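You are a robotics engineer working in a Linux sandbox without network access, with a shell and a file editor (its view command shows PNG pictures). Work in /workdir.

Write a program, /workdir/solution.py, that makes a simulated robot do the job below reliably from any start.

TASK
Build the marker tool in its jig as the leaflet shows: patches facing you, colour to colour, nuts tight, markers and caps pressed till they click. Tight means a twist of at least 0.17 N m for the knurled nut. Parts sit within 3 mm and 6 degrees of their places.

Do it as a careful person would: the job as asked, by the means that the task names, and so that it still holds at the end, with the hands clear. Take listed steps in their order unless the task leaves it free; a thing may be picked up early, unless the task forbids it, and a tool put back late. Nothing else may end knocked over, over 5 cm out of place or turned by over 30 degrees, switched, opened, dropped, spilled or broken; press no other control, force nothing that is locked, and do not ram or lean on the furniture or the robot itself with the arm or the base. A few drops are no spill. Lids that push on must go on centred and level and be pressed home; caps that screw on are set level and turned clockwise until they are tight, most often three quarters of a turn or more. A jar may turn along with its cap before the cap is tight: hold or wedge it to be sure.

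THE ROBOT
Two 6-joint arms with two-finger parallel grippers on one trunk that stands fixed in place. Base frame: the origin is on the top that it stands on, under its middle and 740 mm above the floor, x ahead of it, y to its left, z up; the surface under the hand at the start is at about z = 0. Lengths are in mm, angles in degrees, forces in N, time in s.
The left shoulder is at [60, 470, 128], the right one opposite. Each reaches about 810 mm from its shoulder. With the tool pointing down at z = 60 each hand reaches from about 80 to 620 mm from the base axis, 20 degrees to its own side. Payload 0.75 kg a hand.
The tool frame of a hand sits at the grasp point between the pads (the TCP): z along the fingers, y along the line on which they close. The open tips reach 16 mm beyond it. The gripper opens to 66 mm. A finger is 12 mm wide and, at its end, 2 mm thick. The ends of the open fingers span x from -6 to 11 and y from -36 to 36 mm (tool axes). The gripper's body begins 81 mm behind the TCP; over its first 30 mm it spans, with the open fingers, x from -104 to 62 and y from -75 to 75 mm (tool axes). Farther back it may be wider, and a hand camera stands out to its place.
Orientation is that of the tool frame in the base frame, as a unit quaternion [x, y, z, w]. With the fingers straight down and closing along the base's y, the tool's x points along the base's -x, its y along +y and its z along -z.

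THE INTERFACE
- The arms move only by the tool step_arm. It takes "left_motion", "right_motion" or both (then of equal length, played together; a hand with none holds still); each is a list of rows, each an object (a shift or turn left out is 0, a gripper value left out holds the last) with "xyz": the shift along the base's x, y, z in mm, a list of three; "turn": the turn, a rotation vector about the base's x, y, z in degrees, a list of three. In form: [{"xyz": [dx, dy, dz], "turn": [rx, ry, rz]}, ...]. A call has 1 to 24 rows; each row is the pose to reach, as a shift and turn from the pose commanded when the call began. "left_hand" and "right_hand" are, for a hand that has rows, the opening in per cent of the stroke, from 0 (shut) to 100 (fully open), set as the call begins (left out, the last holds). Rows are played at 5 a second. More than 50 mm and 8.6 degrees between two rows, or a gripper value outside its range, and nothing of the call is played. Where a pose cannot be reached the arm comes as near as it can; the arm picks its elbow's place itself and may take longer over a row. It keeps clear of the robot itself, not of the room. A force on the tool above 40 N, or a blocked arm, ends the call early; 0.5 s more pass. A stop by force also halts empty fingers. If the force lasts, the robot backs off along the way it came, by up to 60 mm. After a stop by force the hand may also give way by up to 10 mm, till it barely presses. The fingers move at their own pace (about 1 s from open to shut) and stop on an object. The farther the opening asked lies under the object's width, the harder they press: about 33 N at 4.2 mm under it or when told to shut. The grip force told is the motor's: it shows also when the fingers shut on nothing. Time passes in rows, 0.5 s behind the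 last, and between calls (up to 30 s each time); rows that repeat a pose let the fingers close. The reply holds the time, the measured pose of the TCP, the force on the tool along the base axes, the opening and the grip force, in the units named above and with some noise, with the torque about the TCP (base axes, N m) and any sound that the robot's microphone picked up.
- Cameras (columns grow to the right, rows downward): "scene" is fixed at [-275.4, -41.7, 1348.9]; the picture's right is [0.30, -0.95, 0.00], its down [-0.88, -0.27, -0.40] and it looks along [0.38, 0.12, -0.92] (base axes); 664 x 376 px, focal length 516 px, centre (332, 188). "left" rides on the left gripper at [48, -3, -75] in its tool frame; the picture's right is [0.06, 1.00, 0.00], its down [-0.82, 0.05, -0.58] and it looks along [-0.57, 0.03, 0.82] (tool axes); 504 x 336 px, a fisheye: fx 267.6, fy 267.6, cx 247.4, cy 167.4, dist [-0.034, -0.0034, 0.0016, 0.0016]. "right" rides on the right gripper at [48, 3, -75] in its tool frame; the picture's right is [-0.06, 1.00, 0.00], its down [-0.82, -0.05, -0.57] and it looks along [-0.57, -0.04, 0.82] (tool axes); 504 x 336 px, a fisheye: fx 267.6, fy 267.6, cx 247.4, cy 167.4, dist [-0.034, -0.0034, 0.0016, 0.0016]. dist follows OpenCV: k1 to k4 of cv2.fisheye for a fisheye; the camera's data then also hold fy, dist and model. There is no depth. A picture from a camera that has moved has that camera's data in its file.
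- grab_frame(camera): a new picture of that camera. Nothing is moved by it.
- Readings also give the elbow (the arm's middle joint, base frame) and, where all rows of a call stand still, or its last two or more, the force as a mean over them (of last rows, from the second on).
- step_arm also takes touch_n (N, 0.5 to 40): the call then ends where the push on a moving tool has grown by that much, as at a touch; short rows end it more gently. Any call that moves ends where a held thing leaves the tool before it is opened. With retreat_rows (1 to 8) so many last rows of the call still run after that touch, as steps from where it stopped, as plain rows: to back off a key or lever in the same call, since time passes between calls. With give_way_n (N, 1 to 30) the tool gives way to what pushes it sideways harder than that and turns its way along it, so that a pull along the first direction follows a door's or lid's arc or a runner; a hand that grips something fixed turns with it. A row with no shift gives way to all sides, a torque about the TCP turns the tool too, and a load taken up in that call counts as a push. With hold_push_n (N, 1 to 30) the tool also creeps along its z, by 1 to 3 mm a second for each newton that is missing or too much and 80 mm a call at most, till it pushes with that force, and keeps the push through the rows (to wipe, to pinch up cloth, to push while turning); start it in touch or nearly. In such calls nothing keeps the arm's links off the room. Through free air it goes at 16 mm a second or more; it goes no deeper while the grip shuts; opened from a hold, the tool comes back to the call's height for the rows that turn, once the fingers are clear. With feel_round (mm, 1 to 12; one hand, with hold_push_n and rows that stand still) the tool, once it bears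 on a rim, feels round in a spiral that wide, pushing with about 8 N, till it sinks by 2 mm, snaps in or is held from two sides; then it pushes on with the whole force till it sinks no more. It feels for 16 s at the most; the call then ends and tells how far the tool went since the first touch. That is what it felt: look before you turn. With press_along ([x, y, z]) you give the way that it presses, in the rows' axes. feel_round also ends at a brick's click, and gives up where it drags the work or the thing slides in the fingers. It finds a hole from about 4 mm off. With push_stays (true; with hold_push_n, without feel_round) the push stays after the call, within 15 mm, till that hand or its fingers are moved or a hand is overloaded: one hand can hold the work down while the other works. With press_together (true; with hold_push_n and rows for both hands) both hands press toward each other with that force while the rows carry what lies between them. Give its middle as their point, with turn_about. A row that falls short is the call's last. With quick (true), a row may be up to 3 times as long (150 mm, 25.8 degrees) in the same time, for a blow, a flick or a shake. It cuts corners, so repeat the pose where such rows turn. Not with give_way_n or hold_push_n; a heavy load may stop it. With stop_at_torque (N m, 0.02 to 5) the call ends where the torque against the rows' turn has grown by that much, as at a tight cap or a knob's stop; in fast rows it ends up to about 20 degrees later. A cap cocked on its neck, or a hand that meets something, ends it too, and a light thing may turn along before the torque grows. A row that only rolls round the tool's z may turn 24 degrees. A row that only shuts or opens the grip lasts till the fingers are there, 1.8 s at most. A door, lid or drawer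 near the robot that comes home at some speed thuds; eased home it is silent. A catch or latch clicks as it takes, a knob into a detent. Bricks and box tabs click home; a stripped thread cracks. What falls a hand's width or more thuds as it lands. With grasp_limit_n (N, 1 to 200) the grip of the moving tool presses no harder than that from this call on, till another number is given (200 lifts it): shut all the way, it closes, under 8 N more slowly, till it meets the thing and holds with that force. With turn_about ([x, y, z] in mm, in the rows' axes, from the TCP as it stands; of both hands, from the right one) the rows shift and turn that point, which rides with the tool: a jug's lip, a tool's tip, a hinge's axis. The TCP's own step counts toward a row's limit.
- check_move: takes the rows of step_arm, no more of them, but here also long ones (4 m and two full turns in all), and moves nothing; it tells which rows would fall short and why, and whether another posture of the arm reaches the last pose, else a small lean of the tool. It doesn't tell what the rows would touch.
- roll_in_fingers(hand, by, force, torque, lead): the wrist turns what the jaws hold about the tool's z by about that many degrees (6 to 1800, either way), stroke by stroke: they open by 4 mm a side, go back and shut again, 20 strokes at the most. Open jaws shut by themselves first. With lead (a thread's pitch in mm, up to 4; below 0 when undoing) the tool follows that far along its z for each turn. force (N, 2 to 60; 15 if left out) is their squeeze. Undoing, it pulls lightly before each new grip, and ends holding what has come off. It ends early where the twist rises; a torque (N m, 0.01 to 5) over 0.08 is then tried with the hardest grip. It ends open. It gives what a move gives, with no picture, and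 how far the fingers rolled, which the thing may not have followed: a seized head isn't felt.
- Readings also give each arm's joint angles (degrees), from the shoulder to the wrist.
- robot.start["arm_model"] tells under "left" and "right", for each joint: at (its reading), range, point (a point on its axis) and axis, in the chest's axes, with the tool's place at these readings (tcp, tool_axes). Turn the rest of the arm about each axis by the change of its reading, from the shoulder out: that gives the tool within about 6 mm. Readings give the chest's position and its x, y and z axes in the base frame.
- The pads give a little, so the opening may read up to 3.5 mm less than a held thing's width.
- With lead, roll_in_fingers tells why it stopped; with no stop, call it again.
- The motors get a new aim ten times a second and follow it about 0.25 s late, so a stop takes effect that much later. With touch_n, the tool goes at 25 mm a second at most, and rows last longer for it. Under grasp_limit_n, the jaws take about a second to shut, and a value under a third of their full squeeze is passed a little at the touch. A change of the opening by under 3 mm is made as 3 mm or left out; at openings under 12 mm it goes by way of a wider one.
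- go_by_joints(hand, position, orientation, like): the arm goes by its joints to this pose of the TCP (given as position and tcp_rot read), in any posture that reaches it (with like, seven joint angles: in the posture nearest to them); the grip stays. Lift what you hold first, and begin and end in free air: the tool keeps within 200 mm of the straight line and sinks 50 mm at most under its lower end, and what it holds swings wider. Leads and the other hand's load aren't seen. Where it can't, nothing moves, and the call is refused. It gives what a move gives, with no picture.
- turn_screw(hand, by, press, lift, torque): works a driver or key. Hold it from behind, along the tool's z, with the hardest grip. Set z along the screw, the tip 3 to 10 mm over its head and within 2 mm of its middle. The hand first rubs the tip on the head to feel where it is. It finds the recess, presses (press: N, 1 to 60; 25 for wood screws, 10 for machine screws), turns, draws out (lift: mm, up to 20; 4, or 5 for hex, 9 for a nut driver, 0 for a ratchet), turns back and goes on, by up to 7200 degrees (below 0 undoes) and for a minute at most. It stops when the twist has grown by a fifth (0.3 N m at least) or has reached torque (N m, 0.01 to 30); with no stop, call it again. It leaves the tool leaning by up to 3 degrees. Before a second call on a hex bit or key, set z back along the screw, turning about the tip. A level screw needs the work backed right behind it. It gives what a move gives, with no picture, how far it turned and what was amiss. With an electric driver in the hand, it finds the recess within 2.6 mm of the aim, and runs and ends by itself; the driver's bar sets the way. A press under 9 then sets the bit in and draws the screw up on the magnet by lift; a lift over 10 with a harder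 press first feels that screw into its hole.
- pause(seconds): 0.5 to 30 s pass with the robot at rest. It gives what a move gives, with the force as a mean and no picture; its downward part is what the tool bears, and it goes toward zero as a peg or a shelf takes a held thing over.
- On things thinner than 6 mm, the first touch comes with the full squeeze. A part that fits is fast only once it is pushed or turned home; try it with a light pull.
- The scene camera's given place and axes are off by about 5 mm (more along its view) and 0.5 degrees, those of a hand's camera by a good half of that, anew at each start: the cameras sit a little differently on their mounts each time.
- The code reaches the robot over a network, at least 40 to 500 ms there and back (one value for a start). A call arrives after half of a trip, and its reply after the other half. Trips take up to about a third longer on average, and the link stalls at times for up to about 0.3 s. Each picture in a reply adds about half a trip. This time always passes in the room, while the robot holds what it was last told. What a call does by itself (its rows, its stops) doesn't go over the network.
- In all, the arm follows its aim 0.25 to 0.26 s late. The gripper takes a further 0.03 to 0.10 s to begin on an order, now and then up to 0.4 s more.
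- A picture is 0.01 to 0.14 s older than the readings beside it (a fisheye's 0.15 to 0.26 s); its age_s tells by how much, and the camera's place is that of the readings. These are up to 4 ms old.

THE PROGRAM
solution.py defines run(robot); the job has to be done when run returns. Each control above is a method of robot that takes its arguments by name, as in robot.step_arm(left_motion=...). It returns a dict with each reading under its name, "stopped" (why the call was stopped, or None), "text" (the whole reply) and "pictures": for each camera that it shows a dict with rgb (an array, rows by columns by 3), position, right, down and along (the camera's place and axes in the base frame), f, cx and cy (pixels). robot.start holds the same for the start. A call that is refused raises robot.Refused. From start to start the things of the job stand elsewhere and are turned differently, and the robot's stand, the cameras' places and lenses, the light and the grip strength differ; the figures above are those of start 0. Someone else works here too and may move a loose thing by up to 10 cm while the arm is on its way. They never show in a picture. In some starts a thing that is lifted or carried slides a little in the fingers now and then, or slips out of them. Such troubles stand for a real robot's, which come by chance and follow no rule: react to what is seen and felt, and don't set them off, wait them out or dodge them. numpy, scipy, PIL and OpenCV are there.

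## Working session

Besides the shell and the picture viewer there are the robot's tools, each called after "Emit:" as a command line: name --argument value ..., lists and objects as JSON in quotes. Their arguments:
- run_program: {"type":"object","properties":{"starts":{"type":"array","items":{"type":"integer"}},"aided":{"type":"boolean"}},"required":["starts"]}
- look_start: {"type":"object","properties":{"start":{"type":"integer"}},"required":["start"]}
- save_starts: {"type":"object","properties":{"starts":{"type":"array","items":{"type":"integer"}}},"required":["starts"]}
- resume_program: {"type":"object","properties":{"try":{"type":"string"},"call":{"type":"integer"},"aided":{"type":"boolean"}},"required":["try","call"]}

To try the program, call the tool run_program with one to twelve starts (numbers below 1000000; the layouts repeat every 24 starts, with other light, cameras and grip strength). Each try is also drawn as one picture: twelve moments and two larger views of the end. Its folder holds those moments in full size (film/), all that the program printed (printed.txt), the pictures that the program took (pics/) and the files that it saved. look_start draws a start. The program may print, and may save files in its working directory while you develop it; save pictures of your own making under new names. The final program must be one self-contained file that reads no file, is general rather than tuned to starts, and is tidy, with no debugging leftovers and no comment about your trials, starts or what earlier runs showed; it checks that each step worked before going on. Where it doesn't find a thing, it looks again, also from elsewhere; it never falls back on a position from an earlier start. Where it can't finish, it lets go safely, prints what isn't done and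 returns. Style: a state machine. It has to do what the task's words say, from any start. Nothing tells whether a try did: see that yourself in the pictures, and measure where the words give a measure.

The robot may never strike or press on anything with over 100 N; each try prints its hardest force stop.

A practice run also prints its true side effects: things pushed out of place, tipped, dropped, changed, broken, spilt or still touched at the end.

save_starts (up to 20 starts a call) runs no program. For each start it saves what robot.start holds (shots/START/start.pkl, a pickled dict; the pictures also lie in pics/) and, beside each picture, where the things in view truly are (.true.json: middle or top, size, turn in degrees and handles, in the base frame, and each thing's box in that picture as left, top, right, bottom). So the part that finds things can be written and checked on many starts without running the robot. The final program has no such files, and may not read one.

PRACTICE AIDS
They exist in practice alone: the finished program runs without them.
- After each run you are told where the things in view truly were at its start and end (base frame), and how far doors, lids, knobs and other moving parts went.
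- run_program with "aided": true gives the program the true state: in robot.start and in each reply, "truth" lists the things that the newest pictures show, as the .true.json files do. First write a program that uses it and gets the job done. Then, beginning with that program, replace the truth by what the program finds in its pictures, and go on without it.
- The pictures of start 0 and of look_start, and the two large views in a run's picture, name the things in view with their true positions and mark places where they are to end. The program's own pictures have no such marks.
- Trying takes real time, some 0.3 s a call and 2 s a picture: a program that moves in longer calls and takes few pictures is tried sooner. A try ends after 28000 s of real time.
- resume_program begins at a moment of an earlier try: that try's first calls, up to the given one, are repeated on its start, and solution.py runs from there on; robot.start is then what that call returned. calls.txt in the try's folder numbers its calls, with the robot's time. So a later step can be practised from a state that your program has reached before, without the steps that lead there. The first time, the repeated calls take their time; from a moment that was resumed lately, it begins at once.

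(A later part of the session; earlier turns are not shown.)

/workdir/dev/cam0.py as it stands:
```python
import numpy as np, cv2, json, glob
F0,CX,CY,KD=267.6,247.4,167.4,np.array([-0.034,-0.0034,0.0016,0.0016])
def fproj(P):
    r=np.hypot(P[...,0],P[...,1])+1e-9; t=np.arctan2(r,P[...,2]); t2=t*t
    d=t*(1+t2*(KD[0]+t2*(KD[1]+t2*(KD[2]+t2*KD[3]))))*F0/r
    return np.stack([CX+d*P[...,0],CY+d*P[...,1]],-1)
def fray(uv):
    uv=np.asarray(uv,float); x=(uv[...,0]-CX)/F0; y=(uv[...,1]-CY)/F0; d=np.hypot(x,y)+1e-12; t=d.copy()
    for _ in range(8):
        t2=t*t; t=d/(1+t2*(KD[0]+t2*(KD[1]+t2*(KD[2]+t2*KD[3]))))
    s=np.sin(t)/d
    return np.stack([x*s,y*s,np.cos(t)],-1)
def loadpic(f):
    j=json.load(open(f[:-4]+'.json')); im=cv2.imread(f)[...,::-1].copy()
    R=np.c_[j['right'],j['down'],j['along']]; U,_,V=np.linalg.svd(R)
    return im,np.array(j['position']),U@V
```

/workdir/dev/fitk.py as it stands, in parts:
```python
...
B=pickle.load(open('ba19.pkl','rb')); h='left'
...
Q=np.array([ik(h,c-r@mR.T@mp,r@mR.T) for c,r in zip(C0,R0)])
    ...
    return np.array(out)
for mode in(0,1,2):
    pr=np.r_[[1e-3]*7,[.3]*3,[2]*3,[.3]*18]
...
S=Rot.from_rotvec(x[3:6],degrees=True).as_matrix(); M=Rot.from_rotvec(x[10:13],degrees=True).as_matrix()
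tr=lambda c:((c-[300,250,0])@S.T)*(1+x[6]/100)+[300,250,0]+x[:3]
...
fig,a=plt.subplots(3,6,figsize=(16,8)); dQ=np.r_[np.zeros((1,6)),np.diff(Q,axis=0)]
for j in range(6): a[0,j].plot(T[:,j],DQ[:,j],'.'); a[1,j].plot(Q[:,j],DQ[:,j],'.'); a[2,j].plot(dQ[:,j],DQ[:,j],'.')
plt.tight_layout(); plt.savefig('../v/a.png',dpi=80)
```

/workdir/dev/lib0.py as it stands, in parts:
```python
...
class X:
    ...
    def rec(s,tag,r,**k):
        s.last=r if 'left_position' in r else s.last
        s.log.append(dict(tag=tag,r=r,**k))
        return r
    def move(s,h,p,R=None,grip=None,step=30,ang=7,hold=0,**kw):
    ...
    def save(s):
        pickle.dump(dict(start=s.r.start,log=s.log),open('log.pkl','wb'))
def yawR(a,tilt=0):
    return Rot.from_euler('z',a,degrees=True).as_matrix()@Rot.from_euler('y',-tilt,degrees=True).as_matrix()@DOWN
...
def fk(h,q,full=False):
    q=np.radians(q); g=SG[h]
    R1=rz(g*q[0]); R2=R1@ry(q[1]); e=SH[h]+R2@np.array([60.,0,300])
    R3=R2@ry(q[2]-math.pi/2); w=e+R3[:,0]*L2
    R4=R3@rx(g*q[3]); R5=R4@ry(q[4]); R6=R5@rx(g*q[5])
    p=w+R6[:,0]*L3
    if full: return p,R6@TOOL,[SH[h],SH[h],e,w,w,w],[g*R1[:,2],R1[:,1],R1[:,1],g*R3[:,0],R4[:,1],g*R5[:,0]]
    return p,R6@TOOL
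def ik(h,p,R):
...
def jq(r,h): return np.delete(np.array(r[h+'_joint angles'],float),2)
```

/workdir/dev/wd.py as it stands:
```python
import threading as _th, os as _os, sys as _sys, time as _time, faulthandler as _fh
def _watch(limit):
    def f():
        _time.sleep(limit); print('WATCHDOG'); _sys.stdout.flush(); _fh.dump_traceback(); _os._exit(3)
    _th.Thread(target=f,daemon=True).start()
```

```bash
cd /workdir/dev; python3 - <<'EOF'
s=open('fitk.py').read()
s=s[:s.index('DQ=[]')]+"""
pickle.dump(dict(fs=[f for f,o in zip(B['fs'],ok) if o],C=tr(C),R=S@R,Q=Q,x=x),open('v19.pkl','wb'))
"""
s=s.replace("for mode in(0,1,2)","for mode in(0,)")
open('fitk.py','w').write(s)
EOF
python3 fitk.py >/dev/null; cat > ortho.py <<'EOF'
from cam0 import *
import pickle
def loadv(f):
    V=pickle.load(open(f,'rb')); V['im']=[cv2.imread(f) for f in V['fs']]
    G=np.array([i.max(2) for i in V['im']]); V['mask']=cv2.erode((np.percentile(G,85,axis=0)>50).astype(np.uint8),np.ones((7,7)))
    return V
def ortho(V,o,ex,ey,w,h,s=5,mincos=0.6,sel=None,grid=10,gain=1.6,maxd=1e9):
    o,ex,ey=map(lambda a:np.array(a,float),(o,ex,ey)); n=np.cross(ex,ey)
    u,v=np.meshgrid((np.arange(int(w*s))+.5)/s-w/2,h/2-(np.arange(int(h*s))+.5)/s); P=o+u[...,None]*ex+v[...,None]*ey
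    L=[]
    for i,(im,c,R) in enumerate(zip(V['im'],V['C'],V['R'])):
        d=c-o
        if (sel is not None and i not in sel) or d@n/np.linalg.norm(d)<mincos or np.linalg.norm(d)>maxd: continue
        m=fproj((P-c)@R).astype(np.float32); a=cv2.remap(im,m,None,cv2.INTER_CUBIC).astype(np.float32)
        a[cv2.remap(V['mask'],m,None,cv2.INTER_NEAREST)==0]=np.nan; L.append(a)
    import warnings; warnings.simplefilter('ignore')
    A=np.nan_to_num(np.nanmedian(L,0)) if L else np.zeros(u.shape+(3,)); A=(255*np.clip(A*gain/255,0,1)**0.75).astype(np.uint8)
    for x in np.arange(-(w//2//grid)*grid,w/2,grid):
        for y in np.arange(-(h//2//grid)*grid,h/2,grid): cv2.circle(A,(int((x+w/2)*s),int((h/2-y)*s)),1+int(x==0 and y==0),(0,255,255) if x and y else (0,0,255),-1)
    cv2.putText(A,f'{o.round(1)} n{len(L)}',(2,12),0,.4,(255,255,255))
    return A
def sheet(ims,cols,f='../v/a.png'):
    w=max(i.shape[1] for i in ims);h=max(i.shape[0] for i in ims); M=np.zeros((h*((len(ims)+cols-1)//cols),w*cols,3),np.uint8)
    for k,i in enumerate(ims): M[(k//cols)*h:(k//cols)*h+i.shape[0],(k%cols)*w:(k%cols)*w+i.shape[1]]=i
    cv2.imwrite(f,M)
EOF
python3 - <<'EOF'
from ortho import *
V=loadv('v19.pkl'); ex,ey=[0,-1,0],[1,0,0]
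ims=[ortho(V,[x,y,z],ex,ey,50,50,5) for x,y,z0 in[(157,275,50),(372,315,50),(182,417,50)] for z in z0+np.array([-3,0,3,6,9,12])]
ims+=[ortho(V,[229,-99,z],ex,ey,50,50,5,.4) for z in 16+np.array([-3,0,3,6,9,12])]
sheet(ims,6)
EOF
```

```text
(no output)
```

View /workdir/v/a.png

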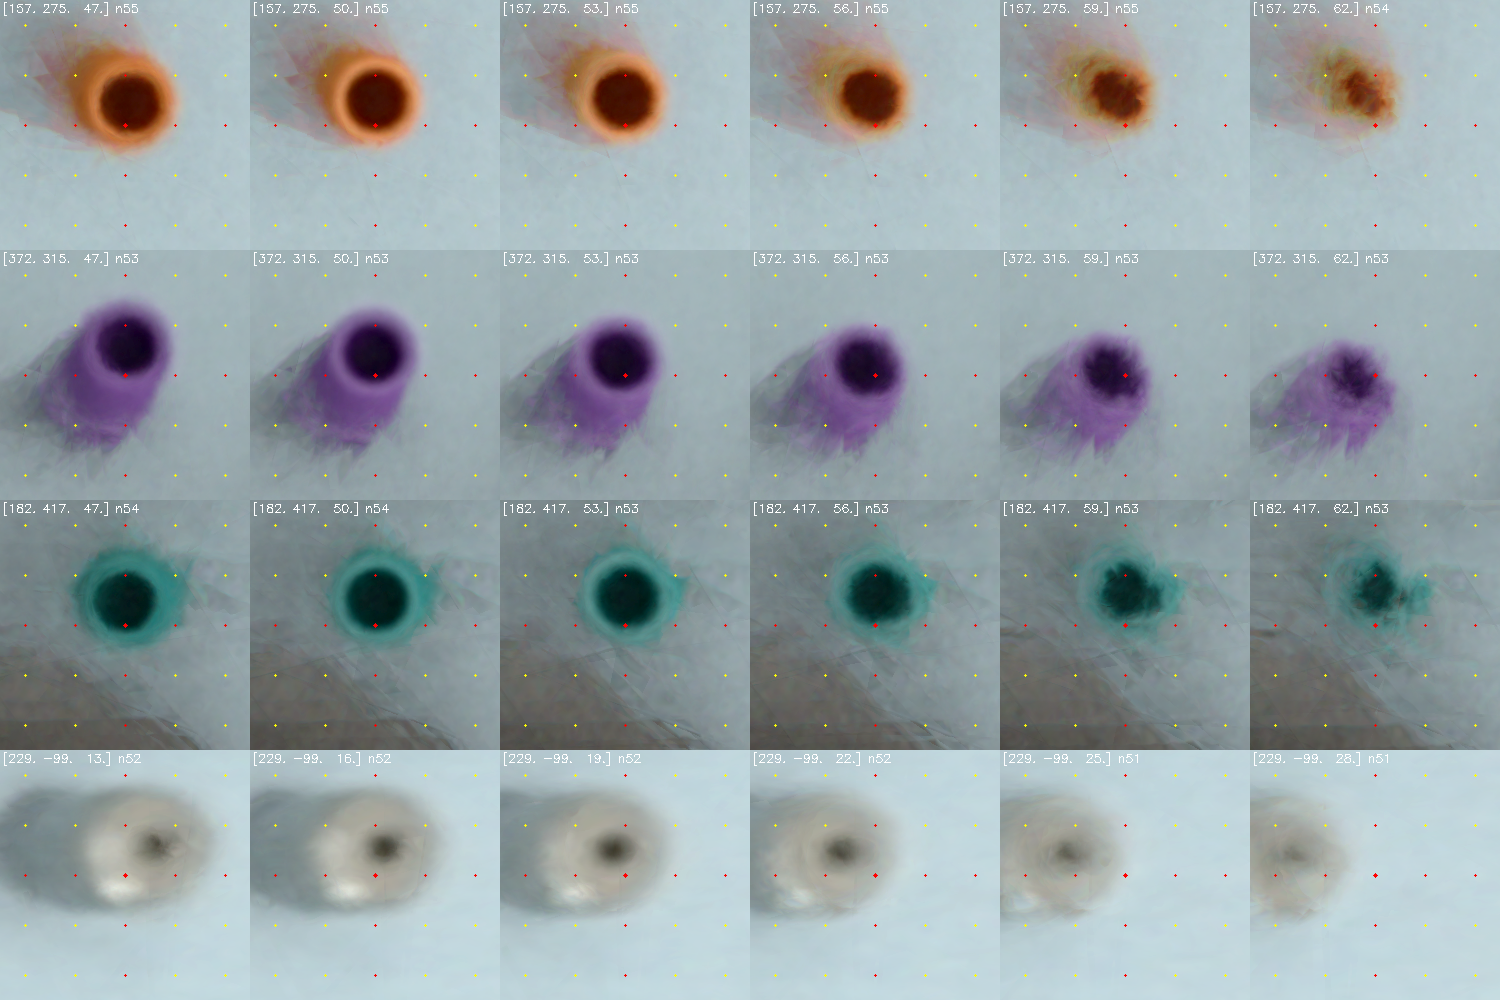

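```bash
cd /workdir/dev; python3 - <<'EOF'
import pickle
V=pickle.load(open('v19.pkl','rb')); V['C']=V['C']-[5,0,1]; pickle.dump(V,open('v19.pkl','wb'))
from ortho import *
V=loadv('v19.pkl'); ex,ey=[0,-1,0],[1,0,0]
sheet([ortho(V,[250,200,z],ex,ey,260,140,3,.7) for z in (10,66,70,74,78,82)],2)
EOF
```

```text
(no output)
```

View /workdir/v/a.png

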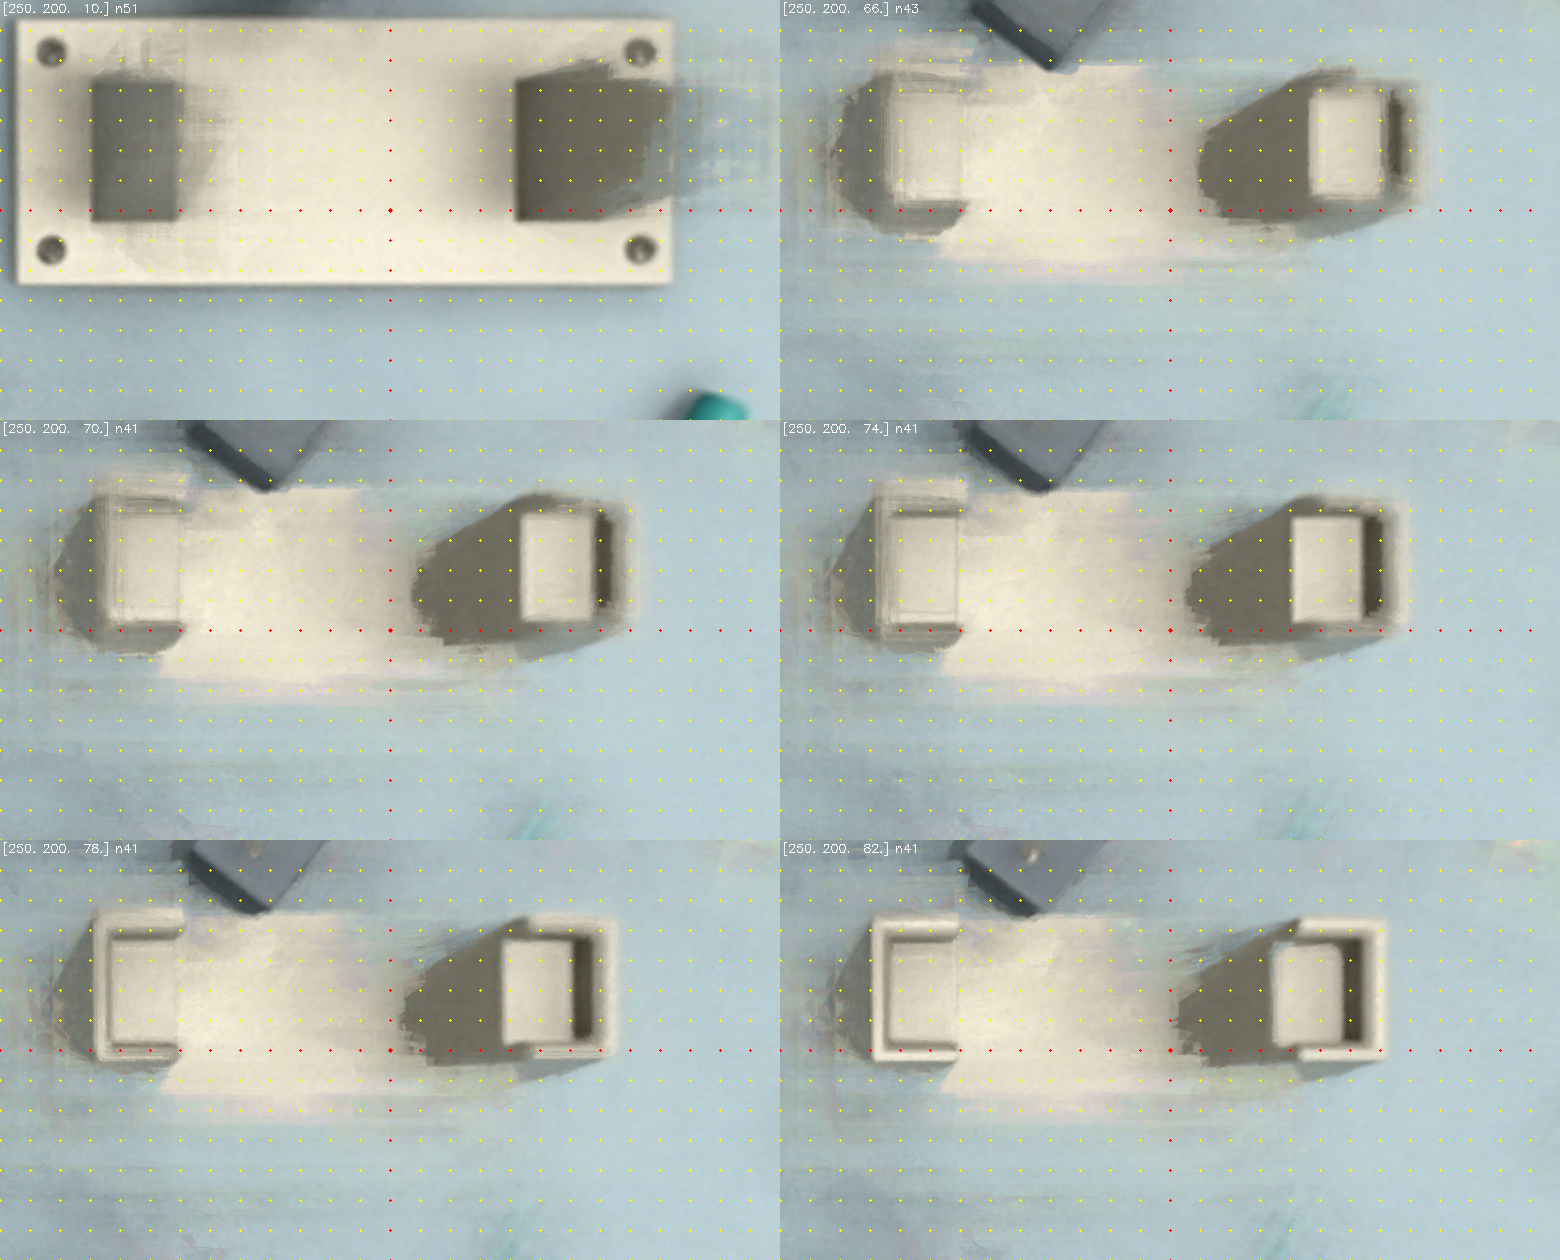

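```bash
cd /workdir/dev; python3 - <<'EOF'
from ortho import *
V=loadv('v19.pkl'); a=np.radians(-38); ex=np.array([np.cos(a),np.sin(a),0]); ey=np.array([-np.sin(a),np.cos(a),0]); ez=np.array([0,0,1.]); o=np.array([368,206,0.])
ims=[ortho(V,o+ez*z,ex,ey,180,100,4,.7,gain=2.5) for z in (6,74)]
ims+=[ortho(V,o+ez*50-ey*17,ex,ez,180,110,4,.3,gain=3),ortho(V,o+ez*50+ey*17,-ex,ez,180,110,4,.25,gain=3)]
ims+=[ortho(V,o+ez*50,ex,ez,180,110,4,.3,gain=3),ortho(V,o+ez*50,-ex,ez,180,110,4,.25,gain=3)]
sheet(ims,2)
EOF
```

```text
(no output)
```

View /workdir/v/a.png

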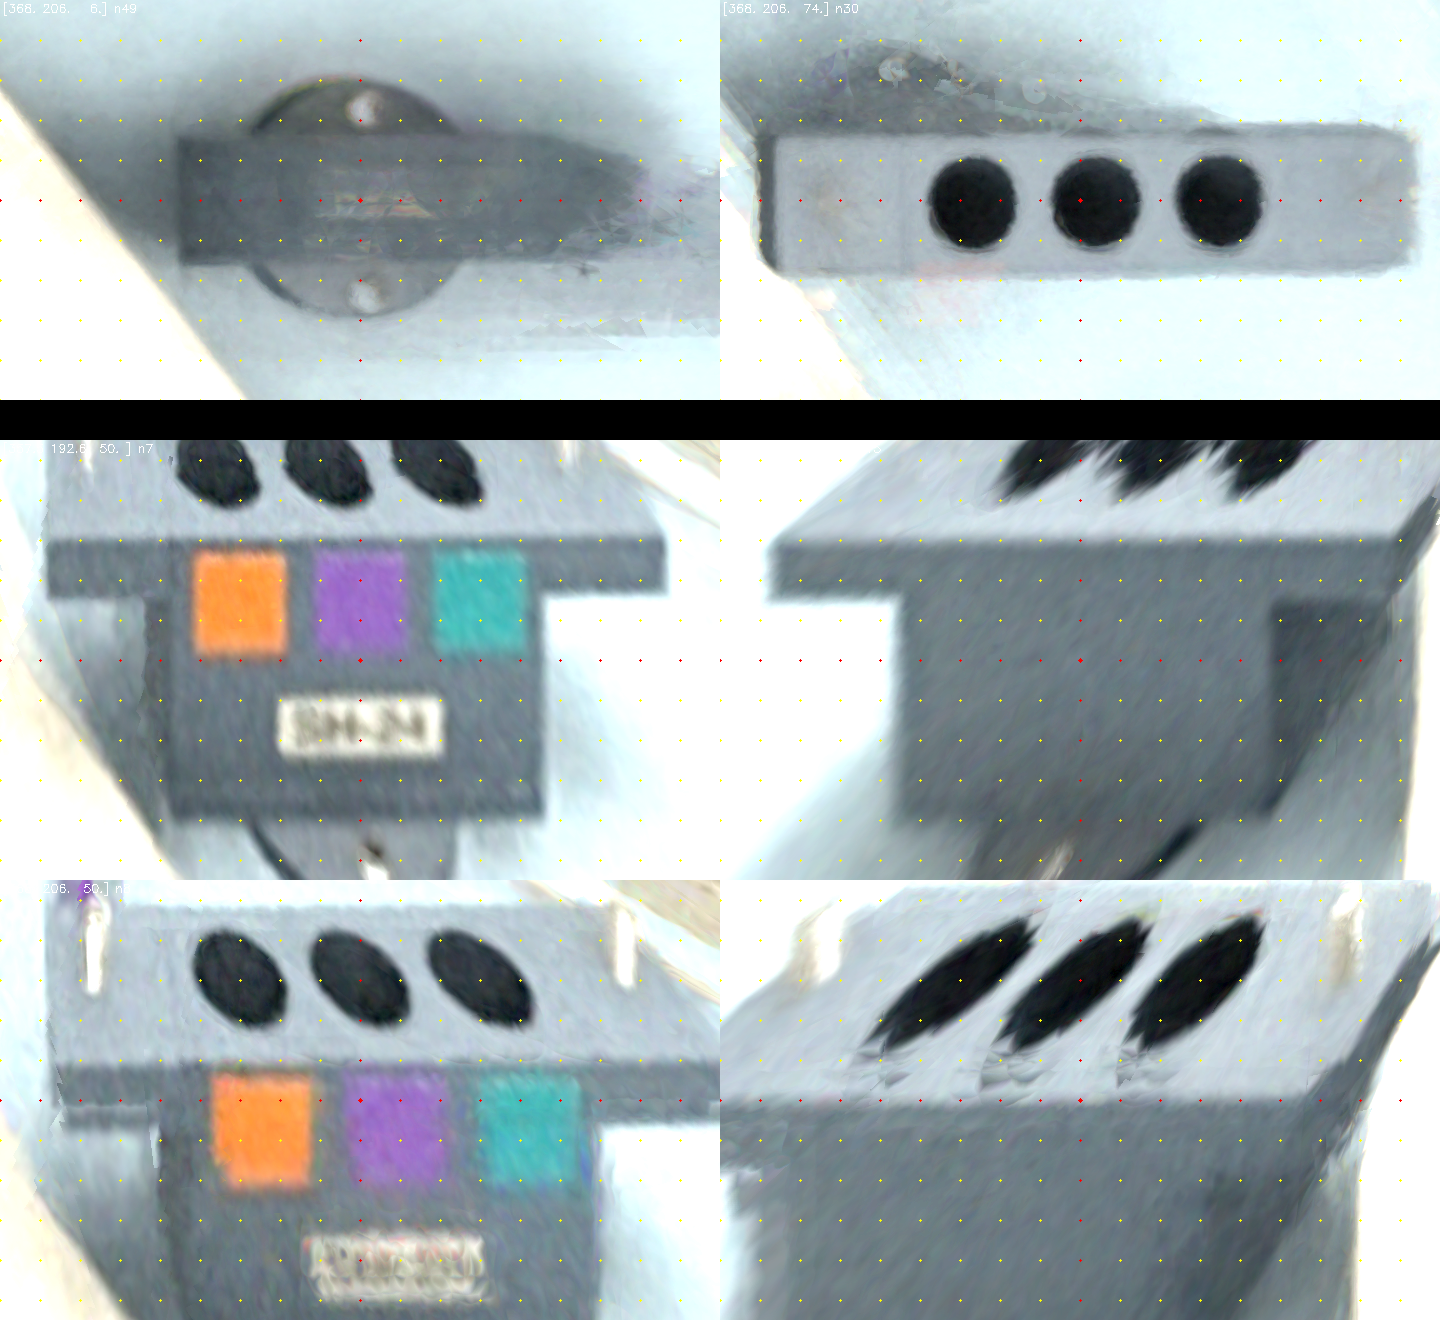

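```bash
cd /workdir
cd dev; cat > e3.py <<'EOF'
def jrows(x,h,Q,**kw):
    p0,R0=x.cmd[h]; path=[fk(h,q) for q in Q]
    rows=[dict(xyz=(a-p0).tolist(),turn=Rot.from_matrix(B@R0.T).as_rotvec(degrees=True).tolist()) for a,B in path]
    r=x.r.step_arm(**{h+'_motion':rows},**kw); r.pop('truth',0); x.rec('j',r,hand=h,q=Q[-1]); x.cmd[h]=path[-1]
    if r['stopped']: print(r['stopped'])
    return r
def run(robot):
    _watch(400)
    x=X(robot); rng=np.random.default_rng(1); h='left'
    for P,R in (([260,210,200],yawR(-90)),([450,450,120],yawR(0))):
        x.move(h,P,R,hold=2); q0=ik(h,*x.cmd[h]); q=q0.copy()
        for i in range(4): jrows(x,h,[q]*3)
        for s in (1,-1,1):
            for i in range(10):
                q=q+s*0.2; jrows(x,h,[q]*2)
        for i in range(12):
            q1=q0+rng.normal(0,2,6); jrows(x,h,[q+(q1-q)*t for t in(.33,.66,1,1,1)]); q=q1
        for i in range(8):
            q1=q0+rng.normal(0,2,6); A=np.array([1,1,1,1.5,1.5,1.5])
            jrows(x,h,[q+(q1-q)*t for t in(.33,.66,1)]+[q1+A*a for a in(1,1,-.8,-.8,.6,.6,-.45,-.45,.3,.3,-.15,-.15,0,0)]); q=q1
    x.save()
EOF
cat wd.py lib0.py e3.py > ../solution.py
```

```text
(no output)
```

Emit:
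run_program --starts '[19]' --aided true

```text
start 19: the program ran to its end; ended at 176 s after 110 calls; force stops 0; side effects: none; picture: runs/007_start19/film.png
truly, at the start (base frame, mm): tool housing middle [368.0, 206.0, 49.0], turned -38.0 degrees; retaining plate middle [312.0, 497.0, 21.0], turned -88.0 degrees; coil spring middle [193.0, 495.0, 10.0], turned 87.0 degrees; orange plunger middle [157.0, 275.0, 25.0], turned 104.0 degrees; coil spring middle [417.0, 457.0, 15.0], turned 174.0 degrees; purple plunger middle [372.0, 315.0, 25.0], turned -138.0 degrees; coil spring middle [492.0, 497.0, 15.0], turned -133.0 degrees; teal plunger middle [182.0, 417.0, 25.0], turned 27.0 degrees; orange marker middle [418.0, -76.0, 69.0], turned 74.0 degrees; orange marker cap middle [372.0, 76.0, 8.0], turned -20.0 degrees; purple marker middle [404.0, -126.0, 69.0], turned 74.0 degrees; purple marker cap middle [107.0, 155.0, 8.0], turned -159.0 degrees; teal marker middle [433.0, -26.0, 69.0], turned 74.0 degrees; teal marker cap middle [165.0, 100.0, 8.0], turned -32.0 degrees; knurled nut middle [229.0, -99.0, 8.0], turned 116.0 degrees; knurled nut middle [247.0, -46.0, 8.0], turned -99.0 degrees
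truly, at the end (base frame, mm): tool housing middle [368.0, 206.0, 49.0], turned -38.0 degrees; retaining plate middle [312.0, 497.0, 21.0], turned -88.0 degrees; coil spring middle [193.0, 495.0, 10.0], turned 87.0 degrees; orange plunger middle [157.0, 275.0, 25.0], turned 104.0 degrees; coil spring middle [417.0, 457.0, 15.0], turned 174.0 degrees; purple plunger middle [372.0, 315.0, 25.0], turned -138.0 degrees; coil spring middle [492.0, 497.0, 15.0], turned -133.0 degrees; teal plunger middle [182.0, 417.0, 25.0], turned 27.0 degrees; orange marker middle [418.0, -76.0, 69.0], turned 74.0 degrees; orange marker cap middle [372.0, 76.0, 8.0], turned -20.0 degrees; purple marker middle [404.0, -126.0, 69.0], turned 74.0 degrees; purple marker cap middle [107.0, 155.0, 8.0], turned -159.0 degrees; teal marker middle [433.0, -26.0, 69.0], turned 74.0 degrees; teal marker cap middle [165.0, 100.0, 8.0], turned -32.0 degrees; knurled nut middle [229.0, -99.0, 8.0], turned 116.0 degrees; knurled nut middle [247.0, -46.0, 8.0], turned -99.0 degrees
```

```bash
cd /workdir/dev; python3 - <<'EOF'
from lib0 import *
import glob
np.set_printoptions(suppress=True,linewidth=170,precision=2,floatmode='fixed')
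d=pickle.load(open(sorted(glob.glob('../runs/*/log.pkl'))[-1],'rb')); pq=None
for i,e in enumerate(d['log']):
    if e['tag']!='j': print('--'); continue
    r=e['r']; q=jq(r,'left')
    if i<56 or i>88: print(i,r['time_s'],(e['q']-pq if pq is not None else np.zeros(6)).round(1),q-e['q'],np.array(r['left_position'])-fk('left',e['q'])[0],r['left_force'])
    pq=e['q']
EOF
```

```text
--
1 4.8 [0.00 0.00 0.00 0.00 0.00 0.00] [-0.63 -0.07  0.19  0.50  0.28 -0.43] [-0.10  2.90  0.20] [-3.1, 5.4, -1.1]
2 5.9 [0.00 0.00 0.00 0.00 0.00 0.00] [-0.63 -0.07  0.09  0.50  0.28 -0.43] [0.00 2.70 0.30] [-2.9, 5.8, -1.1]
3 7.1 [0.00 0.00 0.00 0.00 0.00 0.00] [-0.63 -0.07  0.09  0.50  0.28 -0.43] [0.10 2.50 0.50] [-3.1, 4.7, -1.2]
4 8.2 [0.00 0.00 0.00 0.00 0.00 0.00] [-0.63 -0.07  0.09  0.50  0.28 -0.43] [0.10 2.30 0.60] [-3.1, 3.6, -0.8]
5 9.2 [0.20 0.20 0.20 0.20 0.20 0.20] [-0.83 -0.17 -0.21  0.70  0.18 -0.63] [1.33 1.81 2.07] [-3.3, 3.4, -2.4]
6 10.2 [0.20 0.20 0.20 0.20 0.20 0.20] [-0.63 -0.37 -0.41  0.50  0.08 -0.53] [1.86 0.70 4.23] [0.1, 0.8, 2.0]
7 11.2 [0.20 0.20 0.20 0.20 0.20 0.20] [-0.63 -0.37 -0.51  0.60  0.28 -0.53] [1.51 0.67 4.86] [-1.6, 1.3, 0.9]
8 12.1 [0.20 0.20 0.20 0.20 0.20 0.20] [-0.73 -0.37 -0.41  0.50  0.18 -0.83] [2.15 0.71 5.06] [1.7, -1.1, 3.4]
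9 13.1 [0.20 0.20 0.20 0.20 0.20 0.20] [-0.53 -0.47 -0.31  0.30  0.08 -0.63] [1.91 1.13 4.65] [-0.5, 0.8, 1.6]
10 14.1 [0.20 0.20 0.20 0.20 0.20 0.20] [-0.53 -0.57 -0.31  0.50 -0.02 -0.63] [1.17 0.53 4.91] [0.7, 1.8, 1.8]
11 15.0 [0.20 0.20 0.20 0.20 0.20 0.20] [-0.53 -0.27 -0.51  0.40  0.38 -0.53] [1.04 0.50 4.45] [-0.7, 2.7, 1.5]
12 16.0 [0.20 0.20 0.20 0.20 0.20 0.20] [-0.33 -0.47 -0.41  0.20  0.18 -0.33] [1.01 0.05 5.37] [1.4, -0.4, 3.5]
13 16.9 [0.20 0.20 0.20 0.20 0.20 0.20] [-0.53 -0.27 -0.61  0.60  0.18 -0.53] [ 1.29 -0.52  4.76] [-1.2, 1.4, 2.0]
14 17.9 [0.20 0.20 0.20 0.20 0.20 0.20] [-0.43 -0.47 -0.51  0.40  0.18 -0.43] [ 1.17 -0.21  5.43] [0.3, 1.5, 1.8]
15 18.9 [-0.20 -0.20 -0.20 -0.20 -0.20 -0.20] [-0.23 -0.17 -0.31  0.50  0.48 -0.23] [-1.11  0.18  3.16] [-0.1, 1.7, 2.1]
16 19.9 [-0.20 -0.20 -0.20 -0.20 -0.20 -0.20] [-0.03  0.03 -0.11  0.50  0.68 -0.03] [-2.69  0.95  0.97] [-2.7, 2.7, -0.1]
17 20.8 [-0.20 -0.20 -0.20 -0.20 -0.20 -0.20] [-0.23  0.23  0.09  0.70  0.68 -0.33] [-2.46  1.90 -0.65] [-4.1, 3.7, -2.9]
18 21.8 [-0.20 -0.20 -0.20 -0.20 -0.20 -0.20] [-0.13  0.43  0.19  0.50  0.58 -0.13] [-2.73  1.43 -2.49] [-2.6, 3.3, -3.9]
19 22.8 [-0.20 -0.20 -0.20 -0.20 -0.20 -0.20] [-0.23  0.63  0.09  0.70  0.58 -0.33] [-2.59  1.03 -3.35] [-3.6, 3.3, -3.0]
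20 23.7 [-0.20 -0.20 -0.20 -0.20 -0.20 -0.20] [-0.23  0.83  0.19  0.50  0.48 -0.43] [-1.75  1.11 -4.94] [-0.8, 0.1, -4.1]
21 24.7 [-0.20 -0.20 -0.20 -0.20 -0.20 -0.20] [-0.13  1.03  0.29  0.70  0.58 -0.23] [-3.19  0.67 -6.44] [-0.3, 0.0, -4.6]
22 25.6 [-0.20 -0.20 -0.20 -0.20 -0.20 -0.20] [-0.13  1.23  0.19  0.90  0.38 -0.33] [-2.54 -0.70 -7.07] [1.9, -2.1, -2.3]
23 26.6 [-0.20 -0.20 -0.20 -0.20 -0.20 -0.20] [-0.13  1.33  0.09  0.60  0.48 -0.23] [-1.87 -0.49 -7.63] [1.3, -3.8, -3.2]
24 27.6 [-0.20 -0.20 -0.20 -0.20 -0.20 -0.20] [-0.13  1.43  0.29  0.80  0.48 -0.33] [-2.80 -0.10 -8.70] [0.2, -2.1, -4.5]
25 28.6 [0.20 0.20 0.20 0.20 0.20 0.20] [-0.33  1.13 -0.01  0.60  0.28 -0.53] [-0.37 -0.09 -6.23] [0.8, -0.7, -4.0]
26 29.5 [0.20 0.20 0.20 0.20 0.20 0.20] [-0.53  0.93 -0.21  0.40  0.18 -0.73] [ 1.66 -0.10 -3.87] [3.6, -5.1, -0.1]
27 30.5 [0.20 0.20 0.20 0.20 0.20 0.20] [-0.63  0.73 -0.31  0.50  0.08 -0.83] [ 2.31  0.07 -2.44] [4.4, -4.4, 0.0]
28 31.5 [0.20 0.20 0.20 0.20 0.20 0.20] [-0.63  0.53 -0.41  0.70  0.28 -0.83] [ 2.05 -0.09  0.06] [4.2, -3.4, 1.9]
29 32.4 [0.20 0.20 0.20 0.20 0.20 0.20] [-0.43  0.33 -0.51  0.50  0.08 -0.53] [ 1.41 -1.07  1.35] [4.1, -4.5, 2.8]
30 33.4 [0.20 0.20 0.20 0.20 0.20 0.20] [-0.33  0.13 -0.41  0.60  0.18 -0.43] [ 0.27 -0.97  2.11] [1.5, -2.9, 2.1]
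31 34.4 [0.20 0.20 0.20 0.20 0.20 0.20] [-0.43 -0.07 -0.41  0.40  0.08 -0.53] [ 1.74 -0.40  3.35] [2.3, -1.6, 3.1]
32 35.5 [0.20 0.20 0.20 0.20 0.20 0.20] [-0.43 -0.27 -0.41  0.30  0.18 -0.43] [0.91 0.15 4.17] [1.1, -0.8, 4.2]
33 36.5 [0.20 0.20 0.20 0.20 0.20 0.20] [-0.33 -0.47 -0.41  0.30  0.18 -0.33] [0.69 0.28 5.36] [1.3, -0.9, 4.0]
34 37.5 [0.20 0.20 0.20 0.20 0.20 0.20] [-0.43 -0.57 -0.31  0.50  0.08 -0.43] [ 0.47 -0.01  5.13] [0.3, 0.9, 1.5]
35 39.1 [-1.30 -0.40 -1.30 -4.60 -0.20 -1.10] [-0.32 -0.22  0.33  1.01  0.27 -0.42] [-3.62  1.34 -0.48] [-5.7, 5.3, -4.0]
36 40.7 [-1.80 -0.50  0.10  3.20 -1.80  0.20] [-0.26  0.36  0.17  0.71  0.32 -0.52] [-1.68  0.83 -1.93] [0.7, -2.2, 0.3]
37 42.3 [-0.40 -1.50 -1.70  0.60  0.00 -1.70] [-0.26  1.45  0.26  0.60  0.30 -0.45] [-0.67  0.34 -9.28] [0.1, -1.5, -5.1]
38 43.8 [-0.10 -0.20  1.00 -1.70  2.50  2.60] [-0.27  1.24 -0.42  0.65  0.19 -0.54] [ 0.75 -2.24 -4.59] [3.2, -5.8, -0.6]
39 45.4 [-3.90 -3.30 -0.40 -0.30 -2.20 -1.60] [-0.31  1.30 -0.06  0.74  0.65 -0.47] [-0.85 -0.31 -6.99] [3.9, -4.0, -1.8]
40 47.0 [ 9.70  1.60 -0.40  4.90  0.90  0.90] [-0.67 -0.35  0.35  0.41  0.19 -0.46] [0.17 3.48 0.54] [-2.4, 4.5, -4.0]
41 48.6 [-5.30 -1.10  1.10 -3.90 -3.70 -2.70] [-0.50  0.82 -0.64  0.88  0.73 -0.66] [ 0.14 -0.84 -0.95] [4.6, -6.0, 4.8]
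42 50.1 [ 0.90  1.40 -0.50 -0.00  2.50  0.40] [-0.59 -0.58 -0.01  0.61 -0.09 -0.72] [0.52 1.88 3.28] [-2.2, 3.7, -0.4]
43 51.7 [ 1.30  3.70  0.80 -1.80  1.40  0.00] [-0.52 -0.26 -0.45  0.94  0.02 -0.53] [ 0.04 -0.90  4.02] [-0.2, 0.4, 1.6]
44 53.3 [ 0.60 -3.90  1.20  1.60 -4.00  0.40] [-0.49  1.57 -0.53  0.74  0.48 -0.50] [ 1.09 -1.32 -5.38] [5.6, -8.2, 2.9]
45 54.9 [-1.70  2.70 -3.80 -2.20  2.90 -0.30] [-0.34 -0.52  0.56  0.91 -0.22 -0.80] [-2.48  1.60  0.32] [-6.1, 6.2, -5.3]
46 56.4 [ 0.40  1.00 -1.30  2.70  2.10  0.30] [-0.50 -0.29  0.09  0.59  0.23 -0.64] [-0.71  1.95  1.60] [-4.3, 7.1, -5.4]
47 60.4 [-2.10 -0.00  3.80  1.30 -3.10 -2.40] [-0.51  0.62 -0.41  0.61  0.37 -0.67] [ 1.13  0.06 -0.72] [2.0, -1.3, -0.3]
48 64.4 [ 1.40 -2.40  1.00 -1.40 -2.60  0.60] [-0.41  0.82 -0.16  0.71  0.44 -0.84] [-0.06  0.27 -3.31] [5.2, -4.7, 1.7]
49 68.3 [ 2.00  2.30 -2.80 -0.40  4.20  3.30] [-0.50  0.37 -0.22  0.50  0.19 -0.67] [ 1.10  0.31 -0.63] [0.5, -2.3, 0.7]
50 72.3 [-0.00 -0.80  1.10 -0.50  1.20 -5.40] [-0.18  0.61 -0.32  0.52  0.47 -0.23] [-0.63 -0.19 -1.43] [1.9, -3.8, 1.2]
51 76.3 [-2.00 -0.40 -2.70  1.20 -3.40  6.20] [-0.35  0.66  0.15  0.73  0.18 -0.76] [-0.54  0.24 -4.32] [3.0, -5.1, 0.5]
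52 80.3 [ 0.00  1.30  5.30  0.10 -0.40 -4.80] [-0.28  0.19 -0.24  0.63  0.53 -0.70] [-1.07  0.39  0.71] [3.4, -4.3, 3.2]
53 84.2 [ 3.80 -1.60 -3.80 -0.50  1.40  4.70] [-0.34  0.85 -0.33  0.61  0.56 -0.64] [ 0.25 -0.29 -2.68] [3.0, -4.8, 1.4]
54 88.2 [-3.40  0.30 -0.10  0.70 -1.70 -0.40] [-0.40  0.60 -0.18  0.46  0.35 -0.76] [ 0.20  0.59 -2.39] [2.7, -1.3, 1.3]
--
89 125.6 [0.20 0.20 0.20 0.20 0.20 0.20] [-0.44 -0.74  0.21  0.10 -0.47 -0.34] [1.16 2.20 4.49] [1.2, 0.3, 3.4]
90 127.1 [ 1.00 -5.00 -6.90 -0.80  3.10 -4.00] [-0.28  1.61  0.75  0.37 -0.47  0.07] [ -1.19   0.60 -14.17] [0.2, 0.7, -6.6]
91 128.7 [-5.50  4.20  3.30 -2.20 -5.80  3.10] [ 0.07 -0.82  0.40  0.31 -0.08 -0.40] [-2.02 -1.69  4.06] [1.7, -0.3, 4.3]
92 130.3 [ 1.70 -0.60  1.30 -0.70  0.10 -3.00] [-0.33 -0.20 -0.13  0.29  0.07 -0.23] [-0.14  1.06  2.16] [3.6, 0.9, 2.8]
93 131.8 [ 0.80 -2.80 -1.80  4.60  0.50  1.80] [-0.25  1.51  0.60 -0.01 -0.07 -0.43] [ -2.31   1.78 -13.18] [1.3, 0.8, -6.9]
94 133.4 [ 1.00  1.40  1.70 -2.10  0.70 -2.20] [-0.26  0.10 -0.03  0.35 -0.14  0.08] [-0.00  0.11 -0.14] [5.7, 0.8, 1.5]
95 135.0 [ 0.60 -0.30 -1.70 -2.70 -1.30  5.60] [-0.30  0.44  0.63  0.30  0.01 -0.49] [-3.16  0.88 -5.42] [0.6, 0.6, -1.2]
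96 136.5 [-4.00  1.50 -2.20  1.80  2.60 -3.70] [ 0.12 -0.66  0.89 -0.10 -0.37 -0.06] [-3.08 -0.17  0.89] [-10.8, -0.6, -3.1]
97 138.1 [1.10 0.10 5.70 1.30 2.10 0.90] [-0.18 -0.50  0.01  0.17 -0.42 -0.35] [1.62 0.79 3.79] [0.8, -0.2, 2.7]
98 139.7 [ 0.10 -0.70 -1.50 -1.10 -4.00 -0.10] [-0.15  0.21  0.66  0.08  0.29 -0.08] [-4.69  1.08 -3.95] [-6.1, 1.6, -1.7]
99 141.2 [-2.20  1.90 -1.00 -2.60  1.30  2.30] [ 0.11 -0.80  0.96  0.15 -0.25 -0.17] [-4.28 -1.70  1.27] [-10.6, -0.8, -1.7]
100 142.8 [ 4.30 -1.30 -0.70  8.10  0.50 -4.90] [-0.32  0.54  0.98 -0.04 -0.23  0.14] [-3.96  2.68 -7.72] [-3.7, 1.5, -5.2]
101 144.4 [-2.50 -0.10 -1.20 -5.40 -2.70  4.70] [-0.18  0.69  0.92  0.36  0.05 -0.79] [-4.96 -0.26 -9.03] [-3.6, -0.8, -3.5]
102 148.4 [ 3.50 -5.60  3.20 -3.60  3.10 -2.10] [-0.36  0.58  0.23  0.23 -0.09 -0.57] [-0.80  1.62 -4.71] [6.5, -0.6, 0.0]
103 152.3 [-0.80  3.30  3.60  7.30 -4.30  0.40] [ 0.07  0.09  0.66 -0.04 -0.14 -0.18] [-3.24  0.04 -3.24] [0.9, 0.5, -0.7]
104 156.3 [-2.40  2.10 -6.20 -0.30  0.20 -1.30] [-0.09  0.31  0.44  0.07 -0.13 -0.44] [-2.42  0.48 -3.99] [-3.0, 0.5, -2.5]
105 160.3 [ 2.30 -1.20  2.10 -4.90  1.70 -1.70] [ 0.06  0.75  0.59  0.03 -0.11 -0.09] [-3.15 -0.66 -7.54] [-1.9, -0.4, -4.0]
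106 164.2 [-1.90  0.90 -0.20  1.20 -0.30  3.80] [ 0.04  0.17  0.38  0.09 -0.19 -0.24] [-1.93 -0.89 -2.83] [-6.3, -0.5, -2.9]
107 168.2 [ 0.20  0.10 -0.70 -1.20 -1.90 -0.50] [ 0.01  0.23  0.54  0.15 -0.04 -0.27] [-2.62 -0.21 -3.25] [-2.2, -0.1, -2.0]
108 172.2 [-1.60 -1.20  2.00  1.90  1.70 -5.10] [-0.05  0.75  0.20  0.09 -0.37 -0.30] [-0.20  0.08 -5.80] [9.5, 0.8, 1.5]
109 176.2 [ 3.10  2.00 -3.50  0.70 -0.60  1.80] [-0.18  0.24  0.54  0.06 -0.27 -0.38] [-1.82  1.13 -3.84] [5.8, -0.5, 0.1]
```

```bash
cd /workdir/dev; python3 - <<'EOF'
from lib0 import *
np.set_printoptions(suppress=True,linewidth=170,precision=3,floatmode='fixed')
d=pickle.load(open('../runs/005_start0/log.pkl','rb'))
for e in d['log']:
    if e['tag']!='snap': continue
    h=e['cam']; c=e['r']['pictures'][h]; s=e['state']; R=Rot.from_quat(s[h+'_tcp_rot']).as_matrix()
    print(h,R.T@(c['position']-s[h+'_position']),R.T@c['right'],R.T@c['along'],c['age_s'])
d=pickle.load(open('../runs/007_start19/log.pkl','rb'))
E=np.array([fk('left',jq(e['r'],'left'))[0]-e['r']['left_position'] for e in d['log']]); print(E[:55].mean(0),E[56:].mean(0),E[56:].std(0))
print(d['log'][3]['r']['text'])
print([e['r']['right_position'] for e in d['log'][:12]])
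A=[];
for s in range(24):
    st=pickle.load(open(f'../shots/{s}/start.pkl','rb')); A.append([st['arm_model'][h]['point'][1]+st['chest position'] for h in('left','right')])
    if s<4: print(st['chest position'],st['chest axes'],st['arm_model']['left']['point'][1])
EOF
```

```text
right [ 46.655   2.427 -74.555] [-0.062  0.998  0.001] [-0.575 -0.037  0.817] 0.223
right [ 46.319   2.121 -75.037] [-0.062  0.998 -0.000] [-0.573 -0.035  0.819] 0.239
right [ 46.600   1.942 -74.766] [-0.061  0.998 -0.002] [-0.574 -0.034  0.818] 0.244
right [ 46.741   2.372 -74.901] [-0.061  0.998 -0.000] [-0.575 -0.035  0.817] 0.226
left [ 47.394  -2.447 -76.870] [0.059 0.998 0.001] [-0.574  0.033  0.818] 0.194
left [ 47.649  -2.322 -76.532] [0.058 0.998 0.001] [-0.575  0.032  0.818] 0.198
left [ 47.492  -2.379 -77.010] [ 0.060  0.998 -0.000] [-0.574  0.034  0.818] 0.203
left [ 47.225  -2.530 -77.141] [0.059 0.998 0.000] [-0.574  0.034  0.818] 0.197
left [ 47.284  -2.558 -77.040] [0.060 0.998 0.001] [-0.573  0.034  0.819] 0.225
[ 0.332 -0.276 -0.459] [ 0.310  0.030 -0.609] [0.250 0.247 0.266]
time_s: 7.1
left_position: [260.1, 212.5, 200.5]
left_tcp_rot: [0.706, 0.708, -0.004, -0.003]
left_force: [-3.1, 4.7, -1.2]
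left_mean force: [-3.11, 4.68, -1.29]
left_ft_torque: [0.11, 0.21, 0.04]
left_width: 65.9
left_grip_force: 0.0
left_joint angles: [51.8, -5.8, 0.0, 102.0, 0.5, 84.1, -38.0]
left_elbow: [77.9, 447.0, 432.9]
right_position: [395.6, -470.0, 204.3]
right_tcp_rot: [-0.003, 1.0, -0.001, -0.006]
right_force: [0.8, 0.4, 0.5]
right_mean force: [-0.11, 0.22, -0.42]
right_ft_torque: [0.01, -0.12, -0.02]
right_width: 65.9
right_grip_force: 0.0
right_joint angles: [0.1, -3.8, 0.0, 99.1, -0.1, 85.5, -0.2]
right_elbow: [98.8, -470.1, 431.0]
left joints allow a turn about the tool's z of: [130.0, -210.0]
chest position: [-0.2, 0.1, 127.9]
chest axes: [[1.0, 0.0, 0.0], [0.0, 1.0, 0.0], [0.0, 0.0, 1.0]]
[[395.7, -470.0, 204.3], [395.7, -470.0, 204.3], [395.6, -470.0, 204.3], [395.6, -470.0, 204.3], [395.6, -470.0, 204.3], [395.5, -470.0, 204.3], [395.5, -470.0, 204.3], [395.5, -470.0, 204.3], [395.5, -470.0, 204.3], [395.5, -470.0, 204.2], [395.4, -470.0, 204.2], [395.4, -470.0, 204.2]]
[-0.0, 0.0, 127.8] [[1.0, 0.0, 0.0], [0.0, 1.0, 0.0], [0.0, 0.0, 1.0]] [60.0, 470.0, 0.0]
[0.1, -0.2, 128.0] [[1.0, 0.0, 0.0], [0.0, 1.0, 0.0], [0.0, 0.0, 1.0]] [60.0, 470.0, 0.0]
[-0.0, -0.0, 128.1] [[1.0, 0.0, 0.0], [0.0, 1.0, 0.0], [0.0, 0.0, 1.0]] [60.0, 470.0, 0.0]
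[0.1, 0.1, 127.9] [[1.0, 0.0, 0.0], [0.0, 1.0, 0.0], [0.0, 0.0, 1.0]] [60.0, 470.0, 0.0]
```

```bash
cd /workdir/dev; python3 - <<'EOF'
from lib0 import *
np.set_printoptions(suppress=True,linewidth=170,precision=2,floatmode='fixed')
d=pickle.load(open('../runs/007_start19/log.pkl','rb'))
for sl in (slice(1,55),slice(56,None)):
    T=[];E=[]
    for e in d['log'][sl]:
        r=e['r']; q=jq(r,'left'); p,R,pts,ax=fk('left',q,True)
        F=np.array(r.get('left_mean force',r['left_force'])); M=np.array(r['left_ft_torque'])
        T.append([np.cross(ax[j],(p-pts[j])/1000)@F+ax[j]@M for j in range(6)]); E.append(q-e['q'])
    T=np.array(T);E=np.array(E)
    for j in range(6):
        k,b=np.polyfit(E[:,j],T[:,j],1); print(j,'Nm/deg %.2f zero at %.2f corr %.2f  torque range %.2f %.2f'%(k,-b/k,np.corrcoef(E[:,j],T[:,j])[0,1],T[:,j].min(),T[:,j].max()))
EOF
```

```text
0 Nm/deg 0.63 zero at -0.34 corr 0.47  torque range -0.50 0.37
1 Nm/deg 0.89 zero at 0.21 corr 0.65  torque range -1.33 1.87
2 Nm/deg 4.49 zero at -0.14 corr 0.79  torque range -3.24 3.44
3 Nm/deg 0.48 zero at 0.65 corr 0.51  torque range -0.36 0.31
4 Nm/deg -0.14 zero at -0.19 corr -0.03  torque range -1.90 1.67
5 Nm/deg 0.05 zero at -0.60 corr 0.33  torque range -0.05 0.06
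0 Nm/deg 1.04 zero at -0.06 corr 0.63  torque range -0.72 0.62
1 Nm/deg 1.02 zero at -0.23 corr 0.67  torque range -1.70 2.18
2 Nm/deg 3.80 zero at 0.42 corr 0.73  torque range -3.36 3.72
3 Nm/deg 0.73 zero at 0.19 corr 0.57  torque range -0.45 0.31
4 Nm/deg 0.49 zero at -0.65 corr 0.12  torque range -2.11 2.00
5 Nm/deg 0.09 zero at -0.21 corr 0.59  torque range -0.07 0.08
```

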